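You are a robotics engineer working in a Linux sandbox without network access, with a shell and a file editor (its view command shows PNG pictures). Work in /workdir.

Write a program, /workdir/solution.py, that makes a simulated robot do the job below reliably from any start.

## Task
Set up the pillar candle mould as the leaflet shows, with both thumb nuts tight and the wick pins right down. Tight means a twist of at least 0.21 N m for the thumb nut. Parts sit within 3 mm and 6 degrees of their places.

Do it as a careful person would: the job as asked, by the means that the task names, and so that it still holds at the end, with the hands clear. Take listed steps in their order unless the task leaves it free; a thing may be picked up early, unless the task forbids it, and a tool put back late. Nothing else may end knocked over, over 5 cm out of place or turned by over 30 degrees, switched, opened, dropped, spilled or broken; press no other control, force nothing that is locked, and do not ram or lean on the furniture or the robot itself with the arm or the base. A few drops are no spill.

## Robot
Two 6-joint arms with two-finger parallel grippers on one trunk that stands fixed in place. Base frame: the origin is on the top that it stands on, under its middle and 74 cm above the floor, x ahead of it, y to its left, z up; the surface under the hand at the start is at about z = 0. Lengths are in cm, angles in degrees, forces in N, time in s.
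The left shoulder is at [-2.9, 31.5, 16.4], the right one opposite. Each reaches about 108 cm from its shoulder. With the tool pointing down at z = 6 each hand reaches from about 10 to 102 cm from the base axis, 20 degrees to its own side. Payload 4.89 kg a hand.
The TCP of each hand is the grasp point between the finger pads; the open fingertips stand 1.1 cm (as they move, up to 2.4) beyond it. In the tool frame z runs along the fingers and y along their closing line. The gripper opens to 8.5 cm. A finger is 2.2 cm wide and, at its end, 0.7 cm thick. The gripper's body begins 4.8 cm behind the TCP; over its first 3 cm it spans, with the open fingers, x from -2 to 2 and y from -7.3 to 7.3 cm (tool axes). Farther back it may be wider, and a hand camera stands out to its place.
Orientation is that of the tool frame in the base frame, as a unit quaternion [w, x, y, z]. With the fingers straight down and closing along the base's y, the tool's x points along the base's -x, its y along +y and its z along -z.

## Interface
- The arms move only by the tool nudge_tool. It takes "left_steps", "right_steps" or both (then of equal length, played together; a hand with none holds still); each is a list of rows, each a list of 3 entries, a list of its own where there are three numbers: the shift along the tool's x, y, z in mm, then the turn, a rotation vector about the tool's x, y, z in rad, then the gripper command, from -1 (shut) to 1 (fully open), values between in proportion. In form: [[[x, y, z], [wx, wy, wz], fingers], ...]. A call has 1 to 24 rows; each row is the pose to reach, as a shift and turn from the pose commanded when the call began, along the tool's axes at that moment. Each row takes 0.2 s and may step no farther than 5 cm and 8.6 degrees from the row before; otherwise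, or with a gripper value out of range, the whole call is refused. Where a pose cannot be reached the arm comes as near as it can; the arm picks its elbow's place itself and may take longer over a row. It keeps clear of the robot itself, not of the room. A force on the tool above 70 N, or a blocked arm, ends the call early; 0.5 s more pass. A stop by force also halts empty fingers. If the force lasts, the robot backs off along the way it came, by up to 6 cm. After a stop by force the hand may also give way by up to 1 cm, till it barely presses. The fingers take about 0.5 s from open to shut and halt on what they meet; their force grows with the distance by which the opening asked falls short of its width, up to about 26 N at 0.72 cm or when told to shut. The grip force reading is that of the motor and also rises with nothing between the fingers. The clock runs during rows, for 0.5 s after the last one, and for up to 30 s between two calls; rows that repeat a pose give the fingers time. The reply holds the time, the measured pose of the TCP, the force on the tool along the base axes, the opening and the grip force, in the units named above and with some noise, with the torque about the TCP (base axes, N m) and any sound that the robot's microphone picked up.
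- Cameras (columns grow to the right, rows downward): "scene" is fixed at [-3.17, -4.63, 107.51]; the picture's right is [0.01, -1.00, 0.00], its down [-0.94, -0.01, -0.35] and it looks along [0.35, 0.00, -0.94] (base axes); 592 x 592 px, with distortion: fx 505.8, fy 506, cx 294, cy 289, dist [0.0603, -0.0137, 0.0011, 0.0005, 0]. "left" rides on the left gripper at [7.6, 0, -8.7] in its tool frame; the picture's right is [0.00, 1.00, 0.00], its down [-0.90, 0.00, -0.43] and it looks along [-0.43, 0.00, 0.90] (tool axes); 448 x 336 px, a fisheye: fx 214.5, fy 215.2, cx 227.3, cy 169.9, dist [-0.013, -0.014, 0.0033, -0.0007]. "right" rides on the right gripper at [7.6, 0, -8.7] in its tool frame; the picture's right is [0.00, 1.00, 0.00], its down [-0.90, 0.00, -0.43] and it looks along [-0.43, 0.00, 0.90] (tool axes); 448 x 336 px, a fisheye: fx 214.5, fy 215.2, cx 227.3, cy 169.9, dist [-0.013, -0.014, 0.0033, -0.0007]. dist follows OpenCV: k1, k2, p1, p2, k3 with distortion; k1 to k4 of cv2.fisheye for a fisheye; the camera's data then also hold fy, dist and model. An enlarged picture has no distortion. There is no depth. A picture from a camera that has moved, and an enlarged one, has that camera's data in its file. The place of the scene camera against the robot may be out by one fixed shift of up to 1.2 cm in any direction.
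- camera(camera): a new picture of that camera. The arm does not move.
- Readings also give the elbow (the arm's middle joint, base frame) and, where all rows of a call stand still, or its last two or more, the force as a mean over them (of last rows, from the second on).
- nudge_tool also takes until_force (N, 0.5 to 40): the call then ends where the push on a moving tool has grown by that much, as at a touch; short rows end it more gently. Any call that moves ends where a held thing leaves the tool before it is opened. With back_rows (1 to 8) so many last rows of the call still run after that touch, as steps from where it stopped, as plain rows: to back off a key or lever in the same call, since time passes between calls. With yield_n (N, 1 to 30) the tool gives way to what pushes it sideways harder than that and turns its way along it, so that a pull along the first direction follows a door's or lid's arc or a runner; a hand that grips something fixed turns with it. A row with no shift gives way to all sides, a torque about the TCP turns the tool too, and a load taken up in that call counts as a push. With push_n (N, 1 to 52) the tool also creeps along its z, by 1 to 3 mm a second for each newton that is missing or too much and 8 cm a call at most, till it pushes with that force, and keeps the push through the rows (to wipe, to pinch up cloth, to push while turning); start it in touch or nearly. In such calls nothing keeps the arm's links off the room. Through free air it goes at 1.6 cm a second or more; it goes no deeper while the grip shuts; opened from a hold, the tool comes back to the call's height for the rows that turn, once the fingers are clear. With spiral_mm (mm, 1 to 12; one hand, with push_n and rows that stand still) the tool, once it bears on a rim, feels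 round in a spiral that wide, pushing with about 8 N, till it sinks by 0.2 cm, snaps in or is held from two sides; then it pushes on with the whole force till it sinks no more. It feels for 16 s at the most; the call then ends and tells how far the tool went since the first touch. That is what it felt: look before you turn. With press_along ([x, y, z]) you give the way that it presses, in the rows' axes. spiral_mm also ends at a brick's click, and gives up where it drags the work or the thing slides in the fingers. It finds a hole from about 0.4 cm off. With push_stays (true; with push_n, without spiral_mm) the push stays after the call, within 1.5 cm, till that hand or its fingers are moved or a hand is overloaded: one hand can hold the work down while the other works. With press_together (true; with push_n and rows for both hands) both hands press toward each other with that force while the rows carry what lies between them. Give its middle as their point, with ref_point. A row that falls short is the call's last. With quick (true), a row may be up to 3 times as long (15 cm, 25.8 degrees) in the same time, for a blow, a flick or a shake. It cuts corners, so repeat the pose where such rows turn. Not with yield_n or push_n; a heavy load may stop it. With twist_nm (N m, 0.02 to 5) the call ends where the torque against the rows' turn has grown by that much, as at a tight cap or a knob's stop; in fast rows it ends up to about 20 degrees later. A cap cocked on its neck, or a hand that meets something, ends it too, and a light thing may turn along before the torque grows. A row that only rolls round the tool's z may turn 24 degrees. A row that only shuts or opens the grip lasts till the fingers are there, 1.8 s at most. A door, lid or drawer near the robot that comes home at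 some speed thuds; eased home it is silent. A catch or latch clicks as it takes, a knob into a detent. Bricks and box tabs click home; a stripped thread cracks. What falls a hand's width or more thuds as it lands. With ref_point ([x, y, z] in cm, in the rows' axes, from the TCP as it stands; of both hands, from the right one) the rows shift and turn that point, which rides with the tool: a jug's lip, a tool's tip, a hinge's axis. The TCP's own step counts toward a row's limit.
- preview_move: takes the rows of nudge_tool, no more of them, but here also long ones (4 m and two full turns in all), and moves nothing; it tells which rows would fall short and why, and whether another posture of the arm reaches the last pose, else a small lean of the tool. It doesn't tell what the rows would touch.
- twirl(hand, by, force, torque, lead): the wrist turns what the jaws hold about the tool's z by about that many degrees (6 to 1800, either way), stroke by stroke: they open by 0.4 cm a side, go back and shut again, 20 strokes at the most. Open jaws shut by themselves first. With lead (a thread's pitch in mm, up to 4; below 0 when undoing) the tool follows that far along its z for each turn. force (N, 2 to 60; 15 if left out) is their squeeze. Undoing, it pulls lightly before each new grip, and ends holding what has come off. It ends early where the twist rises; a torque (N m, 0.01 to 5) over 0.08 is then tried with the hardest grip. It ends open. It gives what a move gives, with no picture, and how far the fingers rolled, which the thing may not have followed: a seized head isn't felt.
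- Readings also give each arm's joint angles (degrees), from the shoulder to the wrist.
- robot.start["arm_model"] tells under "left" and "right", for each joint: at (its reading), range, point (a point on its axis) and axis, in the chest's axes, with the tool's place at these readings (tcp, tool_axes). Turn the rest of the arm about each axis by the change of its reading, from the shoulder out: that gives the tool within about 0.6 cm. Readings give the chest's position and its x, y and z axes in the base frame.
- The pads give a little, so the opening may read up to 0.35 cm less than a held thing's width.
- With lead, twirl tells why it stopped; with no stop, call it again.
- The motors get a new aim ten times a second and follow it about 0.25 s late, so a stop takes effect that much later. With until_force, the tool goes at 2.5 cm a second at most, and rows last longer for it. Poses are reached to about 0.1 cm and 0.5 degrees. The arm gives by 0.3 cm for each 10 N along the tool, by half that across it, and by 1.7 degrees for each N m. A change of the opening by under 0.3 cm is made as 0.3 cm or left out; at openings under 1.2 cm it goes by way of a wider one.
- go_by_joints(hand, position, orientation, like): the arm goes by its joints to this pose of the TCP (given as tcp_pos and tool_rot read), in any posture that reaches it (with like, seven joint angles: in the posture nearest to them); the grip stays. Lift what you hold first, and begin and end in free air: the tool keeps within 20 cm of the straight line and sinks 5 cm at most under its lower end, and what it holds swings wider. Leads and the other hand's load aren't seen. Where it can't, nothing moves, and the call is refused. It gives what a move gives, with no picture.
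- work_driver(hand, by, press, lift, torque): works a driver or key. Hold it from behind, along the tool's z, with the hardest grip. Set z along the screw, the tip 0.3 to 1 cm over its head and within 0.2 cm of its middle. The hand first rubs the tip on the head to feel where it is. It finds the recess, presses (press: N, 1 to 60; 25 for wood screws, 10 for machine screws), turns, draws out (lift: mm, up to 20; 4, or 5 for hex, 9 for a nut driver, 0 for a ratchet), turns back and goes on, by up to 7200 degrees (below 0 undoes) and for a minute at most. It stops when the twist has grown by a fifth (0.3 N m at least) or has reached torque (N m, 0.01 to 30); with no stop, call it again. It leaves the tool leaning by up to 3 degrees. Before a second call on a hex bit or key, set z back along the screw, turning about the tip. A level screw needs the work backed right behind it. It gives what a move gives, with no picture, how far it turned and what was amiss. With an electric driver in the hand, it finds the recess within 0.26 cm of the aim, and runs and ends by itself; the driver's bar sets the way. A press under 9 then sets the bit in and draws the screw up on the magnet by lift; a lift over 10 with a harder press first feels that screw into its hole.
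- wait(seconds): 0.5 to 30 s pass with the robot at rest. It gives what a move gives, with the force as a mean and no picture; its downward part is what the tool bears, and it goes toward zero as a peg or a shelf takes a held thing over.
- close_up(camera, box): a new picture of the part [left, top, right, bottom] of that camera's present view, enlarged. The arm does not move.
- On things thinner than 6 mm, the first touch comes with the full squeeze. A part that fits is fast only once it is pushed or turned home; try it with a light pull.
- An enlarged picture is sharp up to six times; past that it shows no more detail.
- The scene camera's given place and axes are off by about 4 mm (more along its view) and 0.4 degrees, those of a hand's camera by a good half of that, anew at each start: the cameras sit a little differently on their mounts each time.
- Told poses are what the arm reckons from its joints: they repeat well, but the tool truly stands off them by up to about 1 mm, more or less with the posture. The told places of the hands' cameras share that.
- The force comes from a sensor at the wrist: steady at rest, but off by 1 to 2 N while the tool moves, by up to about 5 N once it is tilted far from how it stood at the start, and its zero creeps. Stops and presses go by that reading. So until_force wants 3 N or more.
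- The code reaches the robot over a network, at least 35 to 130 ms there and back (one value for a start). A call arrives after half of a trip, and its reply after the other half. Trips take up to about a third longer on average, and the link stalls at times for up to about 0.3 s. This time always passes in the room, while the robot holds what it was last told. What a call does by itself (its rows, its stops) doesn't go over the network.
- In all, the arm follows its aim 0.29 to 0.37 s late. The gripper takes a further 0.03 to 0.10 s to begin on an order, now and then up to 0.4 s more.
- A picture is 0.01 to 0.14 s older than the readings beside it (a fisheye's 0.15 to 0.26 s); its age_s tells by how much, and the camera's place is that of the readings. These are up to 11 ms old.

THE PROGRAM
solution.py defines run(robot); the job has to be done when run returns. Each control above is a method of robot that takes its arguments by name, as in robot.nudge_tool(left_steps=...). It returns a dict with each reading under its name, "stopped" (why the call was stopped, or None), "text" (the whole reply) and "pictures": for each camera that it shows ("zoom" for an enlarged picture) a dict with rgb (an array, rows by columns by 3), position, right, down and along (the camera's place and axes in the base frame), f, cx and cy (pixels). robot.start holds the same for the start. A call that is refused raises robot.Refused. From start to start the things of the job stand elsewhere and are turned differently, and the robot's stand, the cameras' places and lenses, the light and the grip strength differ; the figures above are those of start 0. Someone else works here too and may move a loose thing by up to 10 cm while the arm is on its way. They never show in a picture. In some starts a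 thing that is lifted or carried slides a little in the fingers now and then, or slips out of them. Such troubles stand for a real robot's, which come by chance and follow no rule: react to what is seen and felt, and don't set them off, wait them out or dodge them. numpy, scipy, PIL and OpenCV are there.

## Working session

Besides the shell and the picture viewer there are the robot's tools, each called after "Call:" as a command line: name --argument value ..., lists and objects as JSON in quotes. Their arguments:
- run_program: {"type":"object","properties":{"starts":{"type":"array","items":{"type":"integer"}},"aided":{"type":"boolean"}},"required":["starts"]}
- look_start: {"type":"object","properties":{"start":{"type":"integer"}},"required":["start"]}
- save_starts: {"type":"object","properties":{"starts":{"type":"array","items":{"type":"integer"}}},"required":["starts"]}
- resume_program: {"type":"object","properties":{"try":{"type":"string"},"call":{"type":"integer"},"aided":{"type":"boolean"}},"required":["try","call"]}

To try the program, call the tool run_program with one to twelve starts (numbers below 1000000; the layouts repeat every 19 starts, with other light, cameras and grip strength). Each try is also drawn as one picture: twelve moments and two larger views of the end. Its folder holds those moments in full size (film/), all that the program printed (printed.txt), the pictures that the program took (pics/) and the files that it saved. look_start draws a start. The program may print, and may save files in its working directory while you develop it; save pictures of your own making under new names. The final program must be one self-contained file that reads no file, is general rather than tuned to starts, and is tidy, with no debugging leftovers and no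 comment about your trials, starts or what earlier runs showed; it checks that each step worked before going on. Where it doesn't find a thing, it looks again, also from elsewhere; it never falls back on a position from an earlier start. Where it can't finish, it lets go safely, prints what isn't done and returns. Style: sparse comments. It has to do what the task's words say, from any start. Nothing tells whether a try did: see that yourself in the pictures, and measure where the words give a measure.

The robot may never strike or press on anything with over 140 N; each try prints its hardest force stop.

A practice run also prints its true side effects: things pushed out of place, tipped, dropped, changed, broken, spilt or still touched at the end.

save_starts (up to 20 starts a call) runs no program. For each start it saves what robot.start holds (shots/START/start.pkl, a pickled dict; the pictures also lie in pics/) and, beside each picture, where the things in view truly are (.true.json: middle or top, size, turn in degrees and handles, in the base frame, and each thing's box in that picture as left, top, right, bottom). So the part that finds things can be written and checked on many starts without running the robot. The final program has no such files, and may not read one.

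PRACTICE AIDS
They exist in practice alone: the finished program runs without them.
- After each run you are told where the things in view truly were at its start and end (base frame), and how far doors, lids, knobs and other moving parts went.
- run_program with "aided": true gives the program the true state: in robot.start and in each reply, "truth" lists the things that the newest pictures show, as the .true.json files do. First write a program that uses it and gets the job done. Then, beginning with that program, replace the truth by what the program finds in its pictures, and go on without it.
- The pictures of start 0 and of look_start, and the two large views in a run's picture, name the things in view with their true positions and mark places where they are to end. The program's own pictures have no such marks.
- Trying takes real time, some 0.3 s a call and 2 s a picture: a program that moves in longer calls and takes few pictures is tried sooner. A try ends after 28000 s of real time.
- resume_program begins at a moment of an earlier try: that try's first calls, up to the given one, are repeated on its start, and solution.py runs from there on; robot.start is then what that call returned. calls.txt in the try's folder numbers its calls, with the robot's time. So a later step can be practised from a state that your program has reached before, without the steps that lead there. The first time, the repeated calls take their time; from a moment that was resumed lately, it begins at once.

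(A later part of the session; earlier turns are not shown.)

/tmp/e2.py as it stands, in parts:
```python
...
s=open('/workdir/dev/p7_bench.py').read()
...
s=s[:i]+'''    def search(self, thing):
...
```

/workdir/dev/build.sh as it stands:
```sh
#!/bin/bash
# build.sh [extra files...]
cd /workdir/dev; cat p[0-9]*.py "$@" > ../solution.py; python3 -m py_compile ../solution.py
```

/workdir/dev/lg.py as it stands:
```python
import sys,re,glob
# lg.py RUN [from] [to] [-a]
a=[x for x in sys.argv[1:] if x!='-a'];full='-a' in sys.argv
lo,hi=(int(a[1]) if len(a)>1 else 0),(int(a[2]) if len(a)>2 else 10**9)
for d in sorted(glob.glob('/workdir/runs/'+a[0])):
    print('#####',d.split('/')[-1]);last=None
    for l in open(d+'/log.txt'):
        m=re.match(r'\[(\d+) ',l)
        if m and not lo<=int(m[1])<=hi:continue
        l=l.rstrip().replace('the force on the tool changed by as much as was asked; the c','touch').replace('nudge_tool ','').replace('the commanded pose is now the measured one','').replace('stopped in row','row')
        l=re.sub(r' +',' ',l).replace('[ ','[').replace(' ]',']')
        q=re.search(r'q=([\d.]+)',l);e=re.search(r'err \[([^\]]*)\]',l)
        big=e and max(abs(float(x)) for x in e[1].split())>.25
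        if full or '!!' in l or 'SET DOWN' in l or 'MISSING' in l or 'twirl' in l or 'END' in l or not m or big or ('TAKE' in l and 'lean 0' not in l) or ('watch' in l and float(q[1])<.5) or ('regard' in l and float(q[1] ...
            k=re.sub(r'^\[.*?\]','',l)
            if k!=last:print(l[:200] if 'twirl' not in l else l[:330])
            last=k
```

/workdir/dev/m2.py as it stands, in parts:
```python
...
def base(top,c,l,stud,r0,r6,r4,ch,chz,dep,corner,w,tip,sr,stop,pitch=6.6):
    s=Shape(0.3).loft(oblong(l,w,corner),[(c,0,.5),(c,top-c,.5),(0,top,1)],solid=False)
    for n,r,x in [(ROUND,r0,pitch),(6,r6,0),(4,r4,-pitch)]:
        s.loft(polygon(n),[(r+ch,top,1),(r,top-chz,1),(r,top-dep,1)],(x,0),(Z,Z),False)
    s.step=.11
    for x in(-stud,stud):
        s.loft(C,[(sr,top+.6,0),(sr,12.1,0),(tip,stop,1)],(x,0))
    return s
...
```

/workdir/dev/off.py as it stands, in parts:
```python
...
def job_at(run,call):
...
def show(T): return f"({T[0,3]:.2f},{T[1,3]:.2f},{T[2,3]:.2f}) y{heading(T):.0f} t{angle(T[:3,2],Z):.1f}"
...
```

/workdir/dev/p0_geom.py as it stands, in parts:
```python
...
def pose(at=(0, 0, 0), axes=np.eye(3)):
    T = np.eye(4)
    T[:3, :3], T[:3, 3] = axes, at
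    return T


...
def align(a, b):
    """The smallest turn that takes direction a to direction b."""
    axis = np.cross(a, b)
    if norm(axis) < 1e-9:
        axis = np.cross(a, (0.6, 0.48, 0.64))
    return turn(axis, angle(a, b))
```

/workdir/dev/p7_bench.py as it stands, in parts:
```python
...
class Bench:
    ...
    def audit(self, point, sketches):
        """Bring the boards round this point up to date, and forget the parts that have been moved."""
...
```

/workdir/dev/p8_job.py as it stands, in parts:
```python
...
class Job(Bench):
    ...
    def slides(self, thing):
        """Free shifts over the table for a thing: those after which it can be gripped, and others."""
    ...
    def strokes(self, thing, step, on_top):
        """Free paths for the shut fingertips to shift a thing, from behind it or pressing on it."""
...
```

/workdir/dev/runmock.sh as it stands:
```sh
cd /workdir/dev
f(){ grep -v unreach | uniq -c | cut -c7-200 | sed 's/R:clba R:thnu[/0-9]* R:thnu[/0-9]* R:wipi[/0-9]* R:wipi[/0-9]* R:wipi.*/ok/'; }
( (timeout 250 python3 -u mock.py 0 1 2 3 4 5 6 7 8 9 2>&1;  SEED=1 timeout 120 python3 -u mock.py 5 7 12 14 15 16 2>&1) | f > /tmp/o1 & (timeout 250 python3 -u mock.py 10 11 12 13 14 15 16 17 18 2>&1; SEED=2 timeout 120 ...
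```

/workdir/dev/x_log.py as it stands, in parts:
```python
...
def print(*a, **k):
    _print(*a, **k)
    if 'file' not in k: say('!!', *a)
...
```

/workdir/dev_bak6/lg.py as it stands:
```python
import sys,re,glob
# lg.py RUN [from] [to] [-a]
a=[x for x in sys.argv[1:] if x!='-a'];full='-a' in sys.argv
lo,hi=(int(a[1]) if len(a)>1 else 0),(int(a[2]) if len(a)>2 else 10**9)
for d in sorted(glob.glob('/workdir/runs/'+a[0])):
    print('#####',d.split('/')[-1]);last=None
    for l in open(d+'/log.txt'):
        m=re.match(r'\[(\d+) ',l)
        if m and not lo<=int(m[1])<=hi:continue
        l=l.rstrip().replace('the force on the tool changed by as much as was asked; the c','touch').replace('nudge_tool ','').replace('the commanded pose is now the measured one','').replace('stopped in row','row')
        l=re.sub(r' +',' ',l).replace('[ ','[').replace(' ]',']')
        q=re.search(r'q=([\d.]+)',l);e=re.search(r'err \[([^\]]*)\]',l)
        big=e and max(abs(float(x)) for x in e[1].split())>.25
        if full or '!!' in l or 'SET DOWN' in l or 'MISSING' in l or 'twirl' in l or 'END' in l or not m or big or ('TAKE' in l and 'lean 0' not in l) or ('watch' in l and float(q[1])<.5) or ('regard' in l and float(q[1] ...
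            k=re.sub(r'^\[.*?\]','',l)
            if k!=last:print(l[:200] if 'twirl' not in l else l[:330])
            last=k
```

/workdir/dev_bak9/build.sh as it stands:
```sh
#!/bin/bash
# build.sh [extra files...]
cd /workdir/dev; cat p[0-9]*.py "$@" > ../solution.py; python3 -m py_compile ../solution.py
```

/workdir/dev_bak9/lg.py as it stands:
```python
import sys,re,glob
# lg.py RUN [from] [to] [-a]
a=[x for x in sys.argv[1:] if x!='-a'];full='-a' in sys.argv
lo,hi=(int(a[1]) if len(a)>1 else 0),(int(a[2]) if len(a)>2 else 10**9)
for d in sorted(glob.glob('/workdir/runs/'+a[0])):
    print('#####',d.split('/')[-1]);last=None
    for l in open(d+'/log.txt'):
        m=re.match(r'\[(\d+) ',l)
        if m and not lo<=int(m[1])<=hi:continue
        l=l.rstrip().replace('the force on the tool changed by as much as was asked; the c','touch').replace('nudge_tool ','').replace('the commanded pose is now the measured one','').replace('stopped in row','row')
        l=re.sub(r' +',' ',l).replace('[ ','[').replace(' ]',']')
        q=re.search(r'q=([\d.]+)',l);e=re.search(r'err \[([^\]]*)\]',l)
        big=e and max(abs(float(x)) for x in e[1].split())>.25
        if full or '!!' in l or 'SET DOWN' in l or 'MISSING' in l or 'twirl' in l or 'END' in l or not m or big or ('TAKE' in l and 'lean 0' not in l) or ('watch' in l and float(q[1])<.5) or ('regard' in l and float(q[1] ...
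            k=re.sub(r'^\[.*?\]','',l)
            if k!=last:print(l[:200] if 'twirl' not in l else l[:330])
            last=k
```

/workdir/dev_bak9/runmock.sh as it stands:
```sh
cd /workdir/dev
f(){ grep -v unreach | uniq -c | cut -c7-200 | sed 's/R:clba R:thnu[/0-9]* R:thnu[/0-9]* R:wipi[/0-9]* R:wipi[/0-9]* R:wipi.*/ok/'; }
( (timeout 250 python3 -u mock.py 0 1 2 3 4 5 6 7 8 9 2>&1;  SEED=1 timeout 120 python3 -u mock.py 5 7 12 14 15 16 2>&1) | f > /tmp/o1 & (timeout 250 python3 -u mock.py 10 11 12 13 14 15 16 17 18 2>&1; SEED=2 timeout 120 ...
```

```bash
cd /workdir/dev; (timeout 500 python3 -u mc.py 10 10 0 2 4 6 9 2>&1 | tail -3 > /tmp/m1 &  timeout 500 python3 -u mc.py 11 10 1 3 5 7 14 2>&1 | tail -3 > /tmp/m2; wait); cat /tmp/m1 /tmp/m2; grep "identify wick pin" ../runs/020_start128/log.txt | sed -n '4,9p' | cut -c1-150
```

```text
[1405 1256s]   identify wick pin (30.32,-36.00,1.68) y1 t0.0 q=0.76 err [-0.08  0.1   0.08] tt2
[1548 1384s]   identify wick pin (27.39,-3.84,11.31) y103 t90.0 q=0.38 err [-4.56  0.14  4.21] tt0
[1595 1433s]   identify wick pin (31.17,-14.07,0.69) y163 t79.8 q=0.59 err [-0.01  0.1   0.08] tt81
[1642 1495s]   identify wick pin (31.19,-14.14,0.91) y163 t80.9 q=0.67 err [0.05 0.03 0.2 ] tt81
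[1689 1550s]   identify wick pin (31.13,-14.09,0.85) y163 t80.2 q=0.66 err [-0.04  0.09  0.2 ] tt81
[1736 1608s]   identify wick pin (31.18,-14.13,0.84) y163 t80.7 q=0.68 err [0.03 0.04 0.15] tt81
```

```bash
cd /workdir/dev; cat > t_shove.py <<'EOF'
from off import *
j=job_at('020_start128',1642);t=j.parts[10];j.troubles=2;j.tries=2
print(show(j.base.pose),[ (x.name,x.seat is not None) for x in j.parts][6:])
m=np.array([32.8,-8.8,1.75]);a=np.array([31.17,-14.12,0.8]);t.pose=pose(a)@align(Z,m-a)
j.robot.r=dict(j.robot.r)
for a in j.arms:
    j.arm=a;t0=time.time()
    sl=j.slides(t);print(a.side,f'{time.time()-t0:.0f}s',[np.round(s[:2],1).tolist() for s in sl[0]],[np.round(s[:2],1).tolist() for s in sl[1]])
    for step in sl[0][:2]+sl[1][:2]:
        t0=time.time();p=list(islice(j.strokes(t,step,True),3));print(step,len(p),[show(x[1]) for x in p],f'{time.time()-t0:.0f}s')
EOF
timeout 400 python3 -u t_shove.py
```

```text
(31.08,-4.09,0.02) y13 t0.0 [('clamp bar', True), ('thumb nut', True), ('thumb nut', True), ('wick pin', True), ('wick pin', False), ('wick pin', False)]
left 4s [] [[-0.6, -1.9], [0.1, -2.0], [2.0, -2.2], [0.8, -1.8]]
[-0.59 -1.91  0.  ] 3 ['(32.61,-9.41,4.33) y-77 t180.0', '(32.61,-9.41,4.33) y103 t180.0', '(32.59,-9.29,4.53) y103 t160.0'] 0s
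[ 0.1 -2.   0. ] 3 ['(32.61,-9.41,4.33) y-77 t180.0', '(32.61,-9.41,4.33) y103 t180.0', '(32.59,-9.29,4.53) y103 t160.0'] 0s
right 3s [] [[-0.6, -1.9], [2.0, -2.2], [0.8, -1.8], [0.1, -2.0]]
[-0.59 -1.91  0.  ] 3 ['(32.61,-9.41,4.33) y-77 t180.0', '(32.61,-9.41,4.33) y103 t180.0', '(32.59,-9.29,4.53) y103 t160.0'] 0s
[ 2.04 -2.2   0.  ] 3 ['(32.61,-9.41,4.33) y-77 t180.0', '(32.61,-9.41,4.33) y103 t180.0', '(32.59,-9.29,4.53) y103 t160.0'] 0s
```

```bash
cd /workdir
bash dev/runmock.sh; dev/build.sh x_log.py
```

```text
1 0 cpu 11 t 492 rose/10 hese/10 sqse rotu hetu sqtu ok
1 1 cpu 14 t 507 rose/10 hese sqse rotu hetu sqtu/30 ok
1 2 cpu 14 t 535 rotu/20 >(36,46) rose hese sqse rotu hetu sqtu ok
1 3 cpu 12 t 512 rotu/20 >(28,16) rose/20 hese sqse rotu hetu sqtu ok
1 4 cpu 14 t 539 rotu/30 >(34,50) rose/10 hese sqse rotu hetu sqtu ok
1 5 cpu 14 t 572 rotu/45 >(42,4) rose/30 hese sqse/10 rotu hetu sqtu/70 >(36,50) sqtu/45 >(36,50) sqtu ok
1 6 cpu 70 t 559 views2/3 rotu/45 >(24,6) rose/30 hese sqse/10 rotu hetu sqtu clba thnu thnu wipi/10 wipi/20 wipi/10
1 7 cpu 17 t 542 rose/20 hese sqse rotu/30 hetu sqtu/70 >(32,14) sqtu/30 ok
1 8 cpu 16 t 514 rotu/20 >(36,48) rose hese/30 sqse rotu hetu sqtu ok
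1 9 cpu 15 t 522 rotu/30 >(18,14) rose/20 hese sqse rotu hetu sqtu ok
1 5 cpu 16 t 571 rotu/45 >(42,4) rose/30 hese sqse/10 rotu hetu sqtu/90 >(36,50) sqtu/45 >(36,50) sqtu ok
1 7 cpu 18 t 569 rose/20 hese sqse rotu/55 >(34,50) rotu hetu sqtu/45 >(32,14) sqtu ok
1 12 cpu 15 t 545 rotu/20 >(34,50) rose/10 hese sqse rotu hetu sqtu/45 >(40,50) sqtu ok
1 14 cpu 15 t 568 rose/10 hese sqse rotu/45 >(24,10) rotu hetu sqtu/70 >(36,46) sqtu/45 >(36,46) sqtu ok
1 15 cpu 19 t 584 rose hese sqtu >(48,10) sqse rotu/70 >(36,46) rotu/45 >(36,46) rotu hetu sqtu ok
1 16 cpu 14 t 547 rose/45 >(30,16) rose hese sqse rotu/45 >(42,18) rotu hetu sqtu ok
1 10 cpu 15 t 599 rotu/10 >(24,16) rose/20 hese hetu >(34,18) sqse rotu hetu sqtu/70 >(30,20) sqtu/45 >(30,20) sqtu ok
1 11 cpu 12 t 526 rotu/20 >(36,42) rose hese sqse/10 rotu hetu sqtu ok
1 12 cpu 14 t 568 rotu/20 >(34,50) rose/10 hese sqse rotu hetu sqtu/70 >(40,50) sqtu/45 >(40,50) sqtu ok
1 13 cpu 13 t 522 rotu/10 >(36,46) rose hese sqse rotu hetu sqtu ok
1 14 cpu 15 t 568 rose/10 hese sqse rotu/55 >(24,10) rotu hetu sqtu/70 >(36,46) sqtu/45 >(36,46) sqtu ok
1 15 cpu 20 t 583 rose hese sqtu >(48,10) sqse rotu/70 >(36,46) rotu/45 >(36,46) rotu hetu sqtu ok
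1 16 cpu 18 t 538 rose/45 >(30,16) rose hese sqse rotu/30 hetu sqtu ok
1 17 cpu 12 t 502 rose hese sqse rotu hetu sqtu ok
1 18 cpu 12 t 524 rotu >(36,48) rose/30 hese sqse rotu hetu sqtu ok
1 5 cpu 16 t 570 rotu/45 >(42,4) rose/30 hese sqse/10 rotu hetu sqtu/90 >(36,50) sqtu/45 >(36,50) sqtu ok
1 7 cpu 19 t 567 rose/20 hese sqse rotu/55 >(34,50) rotu hetu sqtu/45 >(32,14) sqtu ok
1 12 cpu 15 t 547 rotu/20 >(34,50) rose/10 hese sqse rotu hetu sqtu/55 >(40,50) sqtu ok
1 14 cpu 17 t 589 rose/10 hese sqse rotu/70 >(24,10) rotu/45 >(24,10) rotu hetu sqtu/70 >(36,46) sqtu/45 >(36,46) sqtu ok
1 15 cpu 14 t 553 rose hese sqtu >(48,10) sqse rotu/45 >(36,46) rotu hetu sqtu ok
1 16 cpu 15 t 542 rose/45 >(30,16) rose hese sqse rotu/55 >(42,18) rotu hetu sqtu ok
```

Call:
run_program --starts '[131,132,133,134,135,136,137,138,139,140]'

```text
start 131: the program ran to its end; ended at 1167 s after 944 calls; force stops 0; side effects: none; picture: runs/021_start131/film.png
truly, at the start (base frame, cm): mould base middle [29.2, -3.6, 6.2], turned -170.0 degrees; round seal middle [22.8, 18.5, 2.3], turned 146.0 degrees; round mould tube middle [29.1, 31.3, 5.7], turned -3.0 degrees; wick pin middle [31.7, -44.9, 7.2], turned -90.0 degrees; hexagonal seal middle [46.5, 9.4, 2.3], turned 12.0 degrees; hexagonal mould tube middle [47.3, 23.3, 5.7], turned -136.0 degrees; wick pin middle [37.7, -44.9, 7.2], turned -90.0 degrees; square seal middle [43.1, 33.2, 2.1], turned 46.0 degrees; square mould tube middle [34.2, 13.0, 5.7], turned 149.0 degrees; wick pin middle [43.7, -44.9, 7.2], turned -90.0 degrees; clamp bar middle [35.8, -29.5, 3.0], turned 0.0 degrees; thumb nut middle [28.8, -37.5, 2.2], turned 90.0 degrees; thumb nut middle [38.8, -37.5, 2.2], turned 90.0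 degrees; mould leaflet middle [62.3, -7.0, 13.3], turned -89.0 degrees; napkin middle [35.9, -61.8, 1.6], its own corners [[33.5, -66.1, 0.1], [28.0, -60.7, 0.4], [31.8, -50.6, 2.8], [45.5, -68.1, 0.1]], 34% lying open; clamp board middle [35.8, -37.5, 2.5], turned -90.0 degrees
truly, at the end (base frame, cm): mould base middle [29.1, -3.8, 6.2], turned -169.0 degrees; round seal middle [35.6, -2.6, 2.1], turned 134.0 degrees; round mould tube middle [35.6, -2.6, 5.9], turned -70.0 degrees; wick pin middle [29.1, -3.8, 7.1], turned -5.0 degrees; hexagonal seal middle [29.1, -3.8, 2.1], turned 10.0 degrees; hexagonal mould tube middle [29.2, -3.8, 5.9], turned -170.0 degrees; wick pin middle [22.6, -5.0, 7.1], turned -9.0 degrees; square seal middle [22.7, -5.0, 2.1], turned 11.0 degrees; square mould tube middle [22.6, -5.0, 5.9], turned -169.0 degrees; wick pin middle [35.6, -2.5, 7.1], turned -33.0 degrees; clamp bar middle [29.1, -3.8, 10.6], turned 11.0 degrees; thumb nut middle [17.7, -5.9, 11.8], turned 38.0 degrees; thumb nut middle [40.5, -1.6, 11.8], turned 130.0 degrees; clamp board middle [35.8, -37.5, 2.5], turned -90.0 degrees; purple t-shirt middle [64.5, 32.5, 3.9], its own corners (two of the hem, then the upper outer ends) [[56.4, 33.0, 0.6], [64.0, 34.8, 0.5], [66.1, 22.7, 0.5], [58.4, 39.8, 0.7]], the middle of its top edge [73.6, 27.3, 0.5], 17% lying open; laundry basket middle [63.6, 31.5, 4.5], turned -90.0 degrees
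The mould is set up.

start 132: the program ran to its end; ended at 1316 s after 976 calls; force stops 0; side effects: none; picture: runs/021_start132/film.png
truly, at the start (base frame, cm): mould base middle [34.3, 4.1, 6.2], turned -176.0 degrees; round seal middle [17.9, 25.3, 0.9], turned -83.0 degrees; round mould tube middle [27.3, 34.0, 5.7], turned -175.0 degrees; wick pin middle [30.7, -37.7, 7.2], turned -80.0 degrees; hexagonal seal middle [31.1, 15.3, 2.3], turned -29.0 degrees; hexagonal mould tube middle [39.5, 24.6, 5.7], turned -161.0 degrees; wick pin middle [36.6, -36.6, 7.2], turned -80.0 degrees; square seal middle [39.5, 16.0, 2.3], turned -155.0 degrees; square mould tube middle [44.7, 37.4, 5.7], turned -67.0 degrees; wick pin middle [42.5, -35.5, 7.2], turned -80.0 degrees; clamp bar middle [32.0, -21.7, 3.0], turned 10.0 degrees; thumb nut middle [26.5, -30.8, 2.2], turned 100.0 degrees; thumb nut middle [36.4, -29.0, 2.2], turned 100.0 degrees; napkin middle [35.9, -56.8, 1.6], its own corners [[33.5, -61.1, 0.1], [28.0, -55.7, 0.4], [31.9, -45.3, 2.9], [45.5, -63.1, 0.1]], 34% lying open; clamp board middle [33.4, -29.6, 2.5], turned -80.0 degrees; mould leaflet middle [62.9, -1.2, 13.3], turned -91.0 degrees
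truly, at the end (base frame, cm): mould base middle [34.3, 4.0, 6.2], turned -176.0 degrees; round seal middle [40.9, 4.5, 2.1], turned 90.0 degrees; round mould tube middle [40.9, 4.5, 5.9], turned 104.0 degrees; wick pin middle [40.8, 4.4, 7.1], turned -11.0 degrees; hexagonal seal middle [34.3, 4.0, 2.1], turned -56.0 degrees; hexagonal mould tube middle [34.3, 4.0, 5.9], turned 124.0 degrees; wick pin middle [27.7, 3.6, 7.1], turned -11.0 degrees; square seal middle [27.7, 3.5, 2.1], turned -86.0 degrees; square mould tube middle [27.8, 3.5, 5.9], turned -86.0 degrees; wick pin middle [34.2, 4.0, 7.1], turned -35.0 degrees; clamp bar middle [34.3, 4.0, 10.6], turned 4.0 degrees; thumb nut middle [22.7, 3.3, 11.8], turned 80.0 degrees; thumb nut middle [45.9, 4.8, 11.8], turned 125.0 degrees; clamp board middle [33.4, -29.6, 2.5], turned -80.0 degrees; purple t-shirt middle [64.5, 37.5, 3.9], its own corners (two of the hem, then the upper outer ends) [[56.4, 38.0, 0.6], [64.0, 39.8, 0.5], [66.1, 27.7, 0.5], [58.4, 44.8, 0.7]], the middle of its top edge [73.6, 32.3, 0.5], 17% lying open; napkin middle [35.9, -56.8, 1.6], its own corners [[33.5, -61.1, 0.1], [28.0, -55.7, 0.4], [31.9, -45.3, 2.9], [45.5, -63.1, 0.1]], 34% lying open
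The mould is set up.

start 133: the program ran to its end; ended at 1231 s after 973 calls; force stops 0; side effects: none; picture: runs/021_start133/film.png
truly, at the start (base frame, cm): mould base middle [33.0, -1.2, 6.2], turned 141.0 degrees; round seal middle [24.1, 29.5, 2.3], turned 164.0 degrees; round mould tube middle [18.4, 17.1, 4.3], turned 43.0 degrees; wick pin middle [31.7, -34.9, 7.2], turned -90.0 degrees; hexagonal seal middle [47.6, 40.6, 2.3], turned 97.0 degrees; hexagonal mould tube middle [35.7, 32.2, 5.7], turned 149.0 degrees; wick pin middle [37.7, -34.9, 7.2], turned -90.0 degrees; square seal middle [46.3, 31.3, 2.3], turned -116.0 degrees; square mould tube middle [36.2, 41.0, 5.7], turned 164.0 degrees; wick pin middle [43.7, -34.9, 7.2], turned -90.0 degrees; clamp bar middle [35.8, -19.5, 3.0], turned 0.0 degrees; thumb nut middle [26.5, -30.4, 2.2], turned 149.0 degrees; thumb nut middle [38.8, -27.5, 2.2], turned 90.0 degrees; mould leaflet middle [62.2, -1.9, 13.3], turned -91.0 degrees; napkin middle [35.8, -51.8, 1.6], its own corners [[33.5, -56.1, 0.1], [28.0, -50.7, 0.4], [31.8, -40.6, 2.8], [45.5, -58.1, 0.1]], 34% lying open; clamp board middle [35.8, -27.5, 2.5], turned -90.0 degrees
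truly, at the end (base frame, cm): mould base middle [32.8, -1.5, 6.2], turned 141.0 degrees; round seal middle [37.9, -5.6, 2.1], turned 45.0 degrees; round mould tube middle [37.9, -5.7, 5.9], turned 35.0 degrees; wick pin middle [37.9, -5.6, 7.1], turned -46.0 degrees; hexagonal seal middle [32.8, -1.5, 2.1], turned 20.0 degrees; hexagonal mould tube middle [32.8, -1.5, 5.9], turned 80.0 degrees; wick pin middle [27.6, 2.7, 7.1], turned -16.0 degrees; square seal middle [27.7, 2.7, 2.1], turned -130.0 degrees; square mould tube middle [27.6, 2.7, 5.9], turned 140.0 degrees; wick pin middle [32.7, -1.5, 7.1], turned -38.0 degrees; clamp bar middle [32.8, -1.5, 10.6], turned -39.0 degrees; thumb nut middle [23.8, 5.9, 11.8], turned -133.0 degrees; thumb nut middle [41.7, -8.8, 11.8], turned 114.0 degrees; napkin middle [35.8, -51.8, 1.6], its own corners [[33.5, -56.1, 0.1], [28.0, -50.7, 0.4], [31.8, -40.6, 2.8], [45.5, -58.1, 0.1]], 34% lying open; clamp board middle [35.8, -27.5, 2.5], turned -90.0 degrees; purple t-shirt middle [64.4, 42.5, 3.9], its own corners (two of the hem, then the upper outer ends) [[56.4, 43.0, 0.6], [64.0, 44.8, 0.5], [66.1, 32.7, 0.5], [58.4, 49.8, 0.7]], the middle of its top edge [73.6, 37.3, 0.5], 17% lying open
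placing the square seal: the square seal isn't where it was
The mould is set up.

start 134: the program ran to its end; ended at 1438 s after 1157 calls; force stops 0; side effects: none; picture: runs/021_start134/film.png
truly, at the start (base frame, cm): mould base middle [29.0, 0.1, 6.2], turned -140.0 degrees; round seal middle [21.9, 33.1, 2.3], turned 134.0 degrees; round mould tube middle [14.6, 17.7, 4.3], turned 144.0 degrees; wick pin middle [26.7, -34.3, 7.2], turned -89.0 degrees; hexagonal seal middle [31.9, 19.2, 2.3], turned 162.0 degrees; hexagonal mould tube middle [41.4, 25.2, 5.7], turned -57.0 degrees; wick pin middle [32.6, -34.2, 7.2], turned -89.0 degrees; square seal middle [33.6, 29.3, 2.3], turned -149.0 degrees; square mould tube middle [29.9, 49.6, 2.2], turned -172.0 degrees; wick pin middle [38.7, -34.0, 7.2], turned -89.0 degrees; clamp bar middle [30.4, -18.7, 3.0], turned 1.0 degrees; thumb nut middle [22.9, -27.6, 2.2], turned 159.0 degrees; thumb nut middle [33.6, -26.7, 2.2], turned 91.0 degrees; mould leaflet middle [57.2, 1.0, 13.3], turned -93.0 degrees; napkin middle [30.8, -51.8, 1.6], its own corners [[28.5, -56.1, 0.1], [23.0, -50.7, 0.4], [26.9, -40.3, 2.9], [40.5, -58.1, 0.1]], 34% lying open; clamp board middle [30.6, -26.7, 2.5], turned -89.0 degrees
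truly, at the end (base frame, cm): mould base middle [29.0, -0.2, 6.2], turned -139.0 degrees; round seal middle [34.0, 4.1, 2.1], turned 97.0 degrees; round mould tube middle [34.0, 4.1, 5.9], turned -173.0 degrees; wick pin middle [29.0, -0.1, 7.1], turned -4.0 degrees; hexagonal seal middle [29.1, -0.1, 2.1], turned 161.0 degrees; hexagonal mould tube middle [29.1, -0.1, 5.9], turned -79.0 degrees; wick pin middle [34.0, 4.2, 7.1], turned -33.0 degrees; square seal middle [24.0, -4.4, 2.1], turned -49.0 degrees; square mould tube middle [24.0, -4.4, 5.9], turned 131.0 degrees; wick pin middle [24.0, -4.5, 7.1], turned -35.0 degrees; clamp bar middle [29.0, -0.1, 10.6], turned 41.0 degrees; thumb nut middle [20.2, -7.7, 11.8], turned 135.0 degrees; thumb nut middle [37.8, 7.4, 11.8], turned 131.0 degrees; napkin middle [30.8, -51.8, 1.6], its own corners [[28.5, -56.1, 0.1], [23.0, -50.7, 0.4], [26.9, -40.3, 2.9], [40.5, -58.1, 0.1]], 34% lying open; purple t-shirt middle [59.4, 42.5, 3.9], its own corners (two of the hem, then the upper outer ends) [[51.4, 43.0, 0.6], [59.0, 44.8, 0.5], [61.1, 32.7, 0.5], [53.4, 49.8, 0.7]], the middle of its top edge [68.6, 37.3, 0.5], 17% lying open; laundry basket middle [58.6, 41.5, 4.5], turned -90.0 degrees
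placing the round seal: the square tube isn't where it was
placing the thumb nut: the thumb nut is not in the hand
The mould is set up.

start 135: the program ran to its end; ended at 1199 s after 966 calls; force stops 0; side effects: none; picture: runs/021_start135/film.png
truly, at the start (base frame, cm): mould base middle [32.0, -9.2, 6.2], turned 60.0 degrees; round seal middle [13.6, 14.2, 0.9], turned -117.0 degrees; round mould tube middle [13.1, 26.6, 4.3], turned 128.0 degrees; wick pin middle [26.7, -45.0, 7.2], turned -90.0 degrees; hexagonal seal middle [30.8, 14.5, 2.3], turned -90.0 degrees; hexagonal mould tube middle [29.9, 22.8, 5.7], turned -23.0 degrees; wick pin middle [32.7, -45.0, 7.2], turned -90.0 degrees; square seal middle [39.7, 10.7, 2.3], turned 180.0 degrees; square mould tube middle [42.9, 29.6, 5.7], turned 77.0 degrees; wick pin middle [38.7, -45.0, 7.2], turned -90.0 degrees; clamp bar middle [30.8, -29.5, 3.0], turned 0.0 degrees; thumb nut middle [23.8, -37.5, 2.2], turned 90.0 degrees; thumb nut middle [33.8, -37.5, 2.2], turned 90.0 degrees; mould leaflet middle [57.5, -8.2, 13.3], turned -92.0 degrees; clamp board middle [30.8, -37.5, 2.5], turned -90.0 degrees
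truly, at the end (base frame, cm): mould base middle [31.9, -9.3, 6.2], turned 59.0 degrees; round seal middle [28.5, -15.0, 2.1], turned -169.0 degrees; round mould tube middle [28.5, -15.0, 5.9], turned -5.0 degrees; wick pin middle [35.3, -3.6, 7.1], turned -32.0 degrees; hexagonal seal middle [31.9, -9.3, 2.1], turned -61.0 degrees; hexagonal mould tube middle [31.9, -9.3, 5.9], turned -61.0 degrees; wick pin middle [31.9, -9.3, 7.1], turned -17.0 degrees; square seal middle [35.2, -3.6, 2.1], turned 59.0 degrees; square mould tube middle [35.3, -3.7, 5.9], turned -31.0 degrees; wick pin middle [28.5, -14.9, 7.1], turned -29.0 degrees; clamp bar middle [31.9, -9.3, 10.6], turned 59.0 degrees; thumb nut middle [25.9, -19.2, 11.8], turned 29.0 degrees; thumb nut middle [37.8, 0.7, 11.8], turned 102.0 degrees; clamp board middle [30.8, -37.5, 2.5], turned -90.0 degrees; purple t-shirt middle [59.5, 32.5, 3.9], its own corners (two of the hem, then the upper outer ends) [[51.4, 33.0, 0.6], [59.0, 34.8, 0.5], [61.1, 22.7, 0.5], [53.4, 39.8, 0.7]], the middle of its top edge [68.6, 27.2, 0.5], 17% lying open; laundry basket middle [58.6, 31.5, 4.5], turned -90.0 degrees
The mould is set up.

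start 136: the program ran to its end; ended at 1223 s after 1056 calls; force stops 0; side effects: none; picture: runs/021_start136/film.png
truly, at the start (base frame, cm): mould base middle [25.0, -1.1, 6.2], turned -166.0 degrees; round seal middle [15.1, 24.5, 2.1], turned 80.0 degrees; round mould tube middle [22.1, 38.9, 5.7], turned -108.0 degrees; wick pin middle [26.5, -32.3, 7.2], turned -87.0 degrees; hexagonal seal middle [29.4, 31.2, 2.3], turned 162.0 degrees; hexagonal mould tube middle [31.6, 41.0, 5.7], turned -80.0 degrees; wick pin middle [32.5, -32.0, 7.2], turned -87.0 degrees; square seal middle [40.8, 23.3, 2.3], turned 85.0 degrees; square mould tube middle [38.0, 30.9, 5.7], turned 28.0 degrees; wick pin middle [38.5, -31.7, 7.2], turned -87.0 degrees; clamp bar middle [29.8, -16.6, 3.0], turned 3.0 degrees; thumb nut middle [23.2, -25.0, 2.2], turned 93.0 degrees; thumb nut middle [33.2, -24.5, 2.2], turned 93.0 degrees; mould leaflet middle [57.3, 2.7, 13.3], turned -87.0 degrees; napkin middle [30.8, -51.8, 1.6], its own corners [[28.5, -56.1, 0.1], [23.0, -50.7, 0.4], [26.9, -40.3, 2.9], [40.5, -58.1, 0.1]], 34% lying open; clamp board middle [30.2, -24.6, 2.5], turned -87.0 degrees
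truly, at the end (base frame, cm): mould base middle [25.0, -1.2, 6.2], turned -166.0 degrees; round seal middle [31.3, 0.3, 2.1], turned 13.0 degrees; round mould tube middle [31.3, 0.3, 5.9], turned -110.0 degrees; wick pin middle [18.5, -2.8, 7.1], turned 10.0 degrees; hexagonal seal middle [25.0, -1.2, 2.1], turned 74.0 degrees; hexagonal mould tube middle [25.0, -1.2, 5.9], turned -166.0 degrees; wick pin middle [31.4, 0.4, 7.1], turned -47.0 degrees; square seal middle [18.6, -2.9, 2.1], turned -166.0 degrees; square mould tube middle [18.5, -2.9, 5.9], turned 14.0 degrees; wick pin middle [25.0, -1.2, 7.1], turned -34.0 degrees; clamp bar middle [25.0, -1.2, 10.6], turned 14.0 degrees; thumb nut middle [13.7, -4.1, 11.8], turned 155.0 degrees; thumb nut middle [36.2, 1.6, 11.8], turned 136.0 degrees; napkin middle [30.8, -51.8, 1.6], its own corners [[28.5, -56.1, 0.1], [23.0, -50.7, 0.4], [26.9, -40.3, 2.9], [40.5, -58.1, 0.1]], 34% lying open; purple t-shirt middle [59.4, 42.5, 3.9], its own corners (two of the hem, then the upper outer ends) [[51.4, 43.0, 0.6], [59.0, 44.8, 0.5], [61.1, 32.7, 0.5], [53.4, 49.8, 0.7]], the middle of its top edge [68.6, 37.3, 0.5], 17% lying open; laundry basket middle [58.6, 41.5, 4.5], turned -90.0 degrees
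placing the round seal: no room round the round seal
placing the hexagonal seal: the round tube isn't where it was
The mould is set up.

start 137: the program ran to its end; ended at 1427 s after 1203 calls; force stops 0; side effects: none; picture: runs/021_start137/film.png
truly, at the start (base frame, cm): mould base middle [35.1, -3.5, 6.2], turned -140.0 degrees; round seal middle [17.4, 26.3, 0.9], turned -31.0 degrees; round mould tube middle [18.7, 36.7, 4.3], turned -57.0 degrees; wick pin middle [30.5, -39.0, 7.2], turned -91.0 degrees; hexagonal seal middle [33.1, 20.7, 2.3], turned 83.0 degrees; hexagonal mould tube middle [35.8, 31.5, 5.7], turned -90.0 degrees; wick pin middle [36.5, -39.1, 7.2], turned -91.0 degrees; square seal middle [40.9, 17.1, 2.3], turned -148.0 degrees; square mould tube middle [44.1, 27.5, 5.7], turned 104.0 degrees; wick pin middle [42.5, -39.2, 7.2], turned -91.0 degrees; clamp bar middle [34.9, -23.6, 3.0], turned -1.0 degrees; thumb nut middle [27.8, -31.5, 2.2], turned 89.0 degrees; thumb nut middle [37.8, -31.7, 2.2], turned 89.0 degrees; mould leaflet middle [61.6, -8.1, 13.3], turned -91.0 degrees; napkin middle [35.9, -56.8, 1.6], its own corners [[33.5, -61.1, 0.1], [28.0, -55.7, 0.4], [31.9, -45.3, 2.9], [45.5, -63.1, 0.1]], 34% lying open; clamp board middle [34.8, -31.6, 2.5], turned -91.0 degrees
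truly, at the end (base frame, cm): mould base middle [35.0, -3.6, 6.2], turned -141.0 degrees; round mould tube middle [40.1, 0.6, 5.9], turned -92.0 degrees; wick pin middle [40.0, 0.7, 7.1], turned -21.0 degrees; hexagonal seal middle [35.0, -3.6, 2.1], turned 39.0 degrees; hexagonal mould tube middle [35.0, -3.6, 5.9], turned 40.0 degrees; wick pin middle [29.9, -7.8, 7.1], turned -38.0 degrees; square seal middle [29.9, -7.8, 2.1], turned -50.0 degrees; square mould tube middle [29.9, -7.7, 5.9], turned 130.0 degrees; wick pin middle [34.9, -3.6, 7.1], turned -32.0 degrees; clamp bar middle [34.9, -3.6, 10.6], turned 40.0 degrees; thumb nut middle [26.0, -10.9, 11.8], turned 98.0 degrees; thumb nut middle [43.9, 3.8, 11.8], turned 131.0 degrees; clamp board middle [34.8, -31.6, 2.5], turned -91.0 degrees; purple t-shirt middle [64.5, 37.5, 3.9], its own corners (two of the hem, then the upper outer ends) [[56.4, 38.0, 0.6], [64.0, 39.8, 0.5], [66.1, 27.7, 0.5], [58.4, 44.8, 0.7]], the middle of its top edge [73.6, 32.3, 0.5], 17% lying open; napkin middle [35.9, -56.8, 1.6], its own corners [[33.5, -61.1, 0.1], [28.0, -55.7, 0.4], [31.9, -45.3, 2.9], [45.5, -63.1, 0.1]], 34% lying open; laundry basket middle [63.6, 36.5, 4.5], turned -90.0 degrees
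placing the hexagonal seal: the hexagonal seal isn't where it was
placing the hexagonal tube: the hexagonal tube is not in the hand
placing the hexagonal tube: no room round the hexagonal tube
The mould is set up.

start 138: the program ran to its end; ended at 1597 s after 1315 calls; force stops 0; side effects: none; picture: runs/021_start138/film.png
truly, at the start (base frame, cm): mould base middle [28.4, 0.1, 6.2], turned -85.0 degrees; round seal middle [16.0, 26.0, 2.0], turned -154.0 degrees; round mould tube middle [18.8, 40.3, 5.7], turned -141.0 degrees; wick pin middle [26.7, -35.0, 7.2], turned -90.0 degrees; hexagonal seal middle [38.2, 27.7, 2.3], turned -34.0 degrees; hexagonal mould tube middle [34.1, 36.1, 5.7], turned -11.0 degrees; wick pin middle [32.7, -35.0, 7.2], turned -90.0 degrees; square seal middle [39.5, 16.8, 1.8], turned -24.0 degrees; square mould tube middle [41.8, 49.8, 2.2], turned -142.0 degrees; wick pin middle [38.7, -35.0, 7.2], turned -90.0 degrees; clamp bar middle [30.8, -19.5, 3.0], turned 0.0 degrees; thumb nut middle [23.8, -27.5, 2.2], turned 90.0 degrees; thumb nut middle [33.8, -27.5, 2.2], turned 90.0 degrees; mould leaflet middle [56.9, -6.1, 13.3], turned -89.0 degrees; clamp board middle [30.8, -27.5, 2.5], turned -90.0 degrees; napkin middle [30.8, -51.8, 1.6], its own corners [[28.4, -56.1, 0.1], [23.0, -50.8, 0.4], [26.8, -40.6, 2.8], [40.5, -58.1, 0.1]], 34% lying open
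truly, at the end (base frame, cm): mould base middle [28.0, -0.1, 6.2], turned -86.0 degrees; round seal middle [27.6, 6.5, 2.1], turned -142.0 degrees; round mould tube middle [27.6, 6.5, 5.9], turned 152.0 degrees; wick pin middle [28.0, -0.1, 7.1], turned 16.0 degrees; hexagonal seal middle [28.0, -0.1, 2.1], turned -26.0 degrees; hexagonal mould tube middle [28.1, -0.1, 5.9], turned -26.0 degrees; wick pin middle [27.5, 6.5, 7.1], turned -24.0 degrees; square seal middle [28.5, -6.7, 2.1], turned -176.0 degrees; square mould tube middle [28.5, -6.7, 5.9], turned 4.0 degrees; wick pin middle [28.4, -6.7, 7.1], turned -39.0 degrees; clamp bar middle [28.0, 0.0, 10.6], turned 94.0 degrees; thumb nut middle [28.9, -11.6, 11.8], turned 70.0 degrees; thumb nut middle [27.2, 11.5, 11.8], turned 154.0 degrees; napkin middle [30.8, -51.8, 1.6], its own corners [[28.4, -56.1, 0.1], [23.0, -50.8, 0.4], [26.8, -40.6, 2.8], [40.5, -58.1, 0.1]], 34% lying open; purple t-shirt middle [59.5, 42.5, 3.9], its own corners (two of the hem, then the upper outer ends) [[51.4, 43.0, 0.6], [59.0, 44.8, 0.5], [61.1, 32.7, 0.5], [53.4, 49.8, 0.7]], the middle of its top edge [68.6, 37.2, 0.5], 17% lying open; clamp board middle [30.8, -27.5, 2.5], turned -90.0 degrees
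placing the square seal: the square seal is not in the hand
placing the square tube: the square tube is not in the hand
The mould is set up.

start 139: the program ran to its end; ended at 1311 s after 1010 calls; force stops 0; side effects: none; picture: runs/021_start139/film.png
truly, at the start (base frame, cm): mould base middle [34.5, 16.6, 6.2], turned -13.0 degrees; round seal middle [17.5, 34.2, 0.9], turned 145.0 degrees; round mould tube middle [18.1, 46.1, 4.3], turned 12.0 degrees; wick pin middle [30.5, -22.3, 7.2], turned -84.0 degrees; hexagonal seal middle [32.5, 53.8, 1.8], turned -2.0 degrees; hexagonal mould tube middle [36.6, 43.6, 5.7], turned 8.0 degrees; wick pin middle [36.4, -21.7, 7.2], turned -84.0 degrees; square seal middle [32.0, 30.1, 2.3], turned -120.0 degrees; square mould tube middle [46.9, 28.8, 5.7], turned -176.0 degrees; wick pin middle [42.4, -21.0, 7.2], turned -84.0 degrees; clamp bar middle [32.8, -6.5, 3.0], turned 6.0 degrees; thumb nut middle [26.8, -15.3, 2.2], turned 96.0 degrees; thumb nut middle [36.7, -14.1, 2.2], turned 96.0 degrees; mould leaflet middle [62.3, 9.1, 13.3], turned -90.0 degrees; napkin middle [35.8, -41.8, 1.6], its own corners [[33.4, -46.1, 0.1], [28.0, -40.8, 0.4], [31.9, -30.3, 2.9], [45.5, -48.1, 0.1]], 34% lying open; clamp board middle [33.7, -14.5, 2.5], turned -84.0 degrees
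truly, at the end (base frame, cm): mould base middle [34.4, 16.5, 6.2], turned -13.0 degrees; round seal middle [27.9, 17.9, 2.1], turned 171.0 degrees; round mould tube middle [27.9, 17.9, 5.9], turned 10.0 degrees; wick pin middle [28.0, 17.9, 7.1], turned -75.0 degrees; hexagonal seal middle [34.4, 16.5, 2.1], turned -73.0 degrees; hexagonal mould tube middle [34.4, 16.5, 5.9], turned -13.0 degrees; wick pin middle [34.4, 16.4, 7.1], turned -14.0 degrees; square seal middle [40.8, 15.0, 2.1], turned 167.0 degrees; square mould tube middle [40.9, 15.0, 5.9], turned 167.0 degrees; wick pin middle [40.9, 15.0, 7.1], turned 23.0 degrees; clamp bar middle [34.4, 16.4, 10.6], turned -13.0 degrees; thumb nut middle [23.1, 19.0, 11.8], turned 111.0 degrees; thumb nut middle [45.7, 13.9, 11.8], turned 94.0 degrees; napkin middle [35.8, -41.8, 1.6], its own corners [[33.4, -46.1, 0.1], [28.0, -40.8, 0.4], [31.9, -30.3, 2.9], [45.5, -48.1, 0.1]], 34% lying open; clamp board middle [33.7, -14.5, 2.5], turned -84.0 degrees; tube board middle [35.8, 40.5, 0.7], turned -90.0 degrees
The mould is set up.

start 140: the program ran to its end; ended at 1338 s after 1142 calls; force stops 0; side effects: none; picture: runs/021_start140/film.png
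truly, at the start (base frame, cm): mould base middle [25.1, -0.9, 6.2], turned 151.0 degrees; round seal middle [20.3, 34.0, 2.3], turned 48.0 degrees; round mould tube middle [23.5, 48.4, 2.5], turned -179.0 degrees; wick pin middle [26.7, -34.9, 7.2], turned -90.0 degrees; hexagonal seal middle [29.1, 26.7, 2.3], turned 14.0 degrees; hexagonal mould tube middle [29.0, 34.6, 5.7], turned -4.0 degrees; wick pin middle [32.7, -34.9, 7.2], turned -90.0 degrees; square seal middle [42.9, 34.4, 2.3], turned -173.0 degrees; square mould tube middle [31.2, 11.5, 2.2], turned -167.0 degrees; wick pin middle [38.7, -34.9, 7.2], turned -90.0 degrees; clamp bar middle [30.8, -19.5, 3.0], turned 0.0 degrees; thumb nut middle [23.8, -27.5, 2.2], turned 90.0 degrees; thumb nut middle [33.8, -27.5, 2.2], turned 90.0 degrees; napkin middle [30.8, -51.8, 1.6], its own corners [[28.5, -56.1, 0.1], [23.0, -50.7, 0.4], [26.8, -40.6, 2.8], [40.5, -58.1, 0.1]], 34% lying open; mould leaflet middle [56.1, 1.9, 13.3], turned -90.0 degrees; clamp board middle [30.8, -27.5, 2.5], turned -90.0 degrees
truly, at the end (base frame, cm): mould base middle [25.0, -1.1, 6.2], turned 151.0 degrees; round seal middle [30.8, -4.2, 2.1], turned -152.0 degrees; round mould tube middle [30.8, -4.2, 5.9], turned 119.0 degrees; wick pin middle [25.0, -1.1, 7.1], turned 20.0 degrees; hexagonal seal middle [25.0, -1.1, 2.1], turned 31.0 degrees; hexagonal mould tube middle [25.0, -1.1, 5.9], turned -89.0 degrees; wick pin middle [30.7, -4.3, 7.1], turned -34.0 degrees; square seal middle [19.2, 2.1, 2.1], turned 151.0 degrees; square mould tube middle [19.2, 2.2, 5.9], turned 151.0 degrees; wick pin middle [19.2, 2.1, 7.1], turned -9.0 degrees; clamp bar middle [25.0, -1.1, 10.6], turned -29.0 degrees; thumb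 nut middle [35.1, -6.7, 11.8], turned 30.0 degrees; thumb nut middle [14.8, 4.5, 11.8], turned 118.0 degrees; napkin middle [30.8, -51.8, 1.6], its own corners [[28.5, -56.1, 0.1], [23.0, -50.7, 0.4], [26.8, -40.6, 2.8], [40.5, -58.1, 0.1]], 34% lying open; purple t-shirt middle [59.4, 42.5, 3.9], its own corners (two of the hem, then the upper outer ends) [[51.4, 43.0, 0.6], [59.0, 44.8, 0.5], [61.1, 32.7, 0.5], [53.4, 49.8, 0.7]], the middle of its top edge [68.6, 37.3, 0.5], 17% lying open; laundry basket middle [58.6, 41.5, 4.5], turned -90.0 degrees
placing the square tube: the square tube isn't where it was
placing the thumb nut: the thumb nut isn't where it was
The mould is set up.
```

```bash
cd /workdir; python3 dev/lg.py '021_start*' | grep -v 'twirl\|TAKE\|SET DOWN' | cut -c1-150 | head -70; python3 dev/lg.py '021_start131' | grep twirl | cut -c1-330
```

```text
##### 021_start131
[944 1167s] !! The mould is set up.
[944 1167s] END real 2280 cpu 103
##### 021_start132
[976 1316s] !! The mould is set up.
[976 1316s] END real 2540 cpu 103
##### 021_start133
[280 279s] #21 watch square seal (46.34,31.11,1.43) y-28 t0.0 q=0.04 mv [0.27 1.51]
[280 279s] !! placing the square seal: the square seal isn't where it was
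[973 1230s] !! The mould is set up.
[973 1230s] END real 2483 cpu 112
##### 021_start134
[39 19s] identify mould base MISSING
[66 52s] identify hexagonal seal MISSING
[66 52s] identify hexagonal tube MISSING
[86 98s] identify mould base MISSING
[86 98s] identify hexagonal seal MISSING
[191 243s] !! placing the round seal: the square tube isn't where it was
[735 716s] !! placing the thumb nut: the thumb nut is not in the hand
[1157 1438s] !! The mould is set up.
[1157 1438s] END real 2704 cpu 196
##### 021_start135
[966 1199s] !! The mould is set up.
[966 1199s] END real 2376 cpu 103
##### 021_start136
[196 200s] !! placing the round seal: no room round the round seal
[267 254s] !! placing the hexagonal seal: the round tube isn't where it was
[1056 1223s] !! The mould is set up.
[1056 1223s] END real 2389 cpu 109
##### 021_start137
[264 261s] #18 watch hexagonal seal (33.16,20.76,1.39) y-37 t0.0 q=0.02 mv [0.1 0.32]
[264 261s] !! placing the hexagonal seal: the hexagonal seal isn't where it was
[487 438s] !! sound ['heard: thud']
[487 438s] !! placing the hexagonal tube: the hexagonal tube is not in the hand
[527 462s] identify hexagonal tube MISSING
[604 556s] #54 watch hexagonal tube (11.94,12.42,3.13) y73 t81.4 q=0.48 mv [0.82 12.87]
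[609 561s] #55 watch hexagonal tube (11.84,12.84,2.95) y120 t91.0 q=0.41 mv [0.46 18.22]
[619 562s] !! placing the hexagonal tube: no room round the hexagonal tube
[1203 1427s] !! The mould is set up.
[1203 1427s] END real 2677 cpu 158
##### 021_start138
[308 301s] !! sound ['heard: thud']
[308 301s] !! placing the square seal: the square seal is not in the hand
[640 568s] !! sound ['heard: thud']
[640 568s] !! placing the square tube: the square tube is not in the hand
[1315 1597s] !! The mould is set up.
[1315 1597s] END real 3098 cpu 139
##### 021_start139
[225 245s] !! SHOVE left hexagonal seal True [31.88 54.45 1.39] [30.5 62.33 1.39]
[1010 1311s] !! The mould is set up.
[1010 1311s] END real 2471 cpu 160
##### 021_start140
[469 441s] #49 watch square tube (30.24,17.32,2.25) y83 t90.0 q=0.32 mv [0.1 0.17]
[482 446s] #50 watch square tube (30.32,17.35,2.15) y56 t90.0 q=0.34 mv [0.1 0.47]
[487 452s] #51 watch square tube (30.41,17.35,2.26) y70 t90.0 q=0.24 mv [0.11 1.45]
[487 452s] !! placing the square tube: the square tube isn't where it was
[693 627s] #76 watch thumb nut (33.74,-27.46,1.38) y-45 t0.0 q=0.01 mv [0.06 0.41]
[693 627s] !! placing the thumb nut: the thumb nut isn't where it was
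[1142 1338s] !! The mould is set up.
[1142 1338s] END real 2535 cpu 131
[627 608s] twirl {'hand': 'right', 'by': 1080.0, 'torque': 0.15, 'lead': np.float64(1.0)} -> | fingers rolled: 1040.0 strokes: 7 [17.74, -5.93, 14.16] [-0.5, -0.6, -0.1] 4.1
[628 671s] twirl {'hand': 'right', 'by': 1080.0, 'torque': 0.15, 'lead': np.float64(1.0)} -> | fingers rolled: 900.0 strokes: 6 [17.73, -5.84, 13.83] [-0.2, -0.1, -0.4] 4.1
[648 751s] twirl {'hand': 'right', 'by': 891.0, 'torque': 0.15, 'lead': np.float64(1.0)} -> | fingers rolled: 891.0 strokes: 7 [40.55, -1.67, 14.13] [-0.8, -0.9, -0.2] 4.1
[649 803s] twirl {'hand': 'right', 'by': 891.0, 'torque': 0.15, 'lead': np.float64(1.0)} -> | fingers rolled: 890.0 strokes: 6 [40.6, -1.64, 13.98] [-0.5, -0.6, -0.7] 4.1
[650 848s] twirl {'hand': 'right', 'by': 891.0, 'torque': 0.15, 'lead': np.float64(1.0)} -> the twist at the wrist rose to the torque asked for | fingers rolled: 407.0 strokes: 5 stopped: the twist at the wrist rose to the torque asked for [40.58, -1.66, 13.81] [-0.2, -0.7, -0.5] 4.03
[670 892s] twirl {'hand': 'right', 'by': 891.0, 'torque': 0.33, 'lead': np.float64(1.0)} -> it turns too hard, or the strokes slip, at about 0.29 N m | fingers rolled: 177.0 strokes: 4 stopped: it turns too hard, or the strokes slip, at about 0.29 N m [17.76, -5.88, 13.84] [-0.7, -0.5, -0.8] 4.1
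[688 921s] twirl {'hand': 'right', 'by': 891.0, 'torque': 0.33, 'lead': np.float64(1.0)} -> the twist at the wrist rose to the torque asked for | fingers rolled: 25.0 strokes: 2 stopped: the twist at the wrist rose to the torque asked for [17.84, -5.88, 13.75] [0.1, -0.6, -0.8] 4.18
[706 950s] twirl {'hand': 'right', 'by': 891.0, 'torque': 0.33, 'lead': np.float64(1.0)} -> the twist at the wrist rose to the torque asked for | fingers rolled: 33.0 strokes: 2 stopped: the twist at the wrist rose to the torque asked for [40.56, -1.68, 13.8] [-0.6, -0.9, 0.2] 4.1
[726 979s] twirl {'hand': 'right', 'by': 891.0, 'torque': 0.33, 'lead': np.float64(1.0)} -> the twist at the wrist rose to the torque asked for | fingers rolled: 0.0 strokes: 2 stopped: the twist at the wrist rose to the torque asked for [17.77, -5.89, 13.8] [-0.7, -0.6, 0.1] 4.1
```

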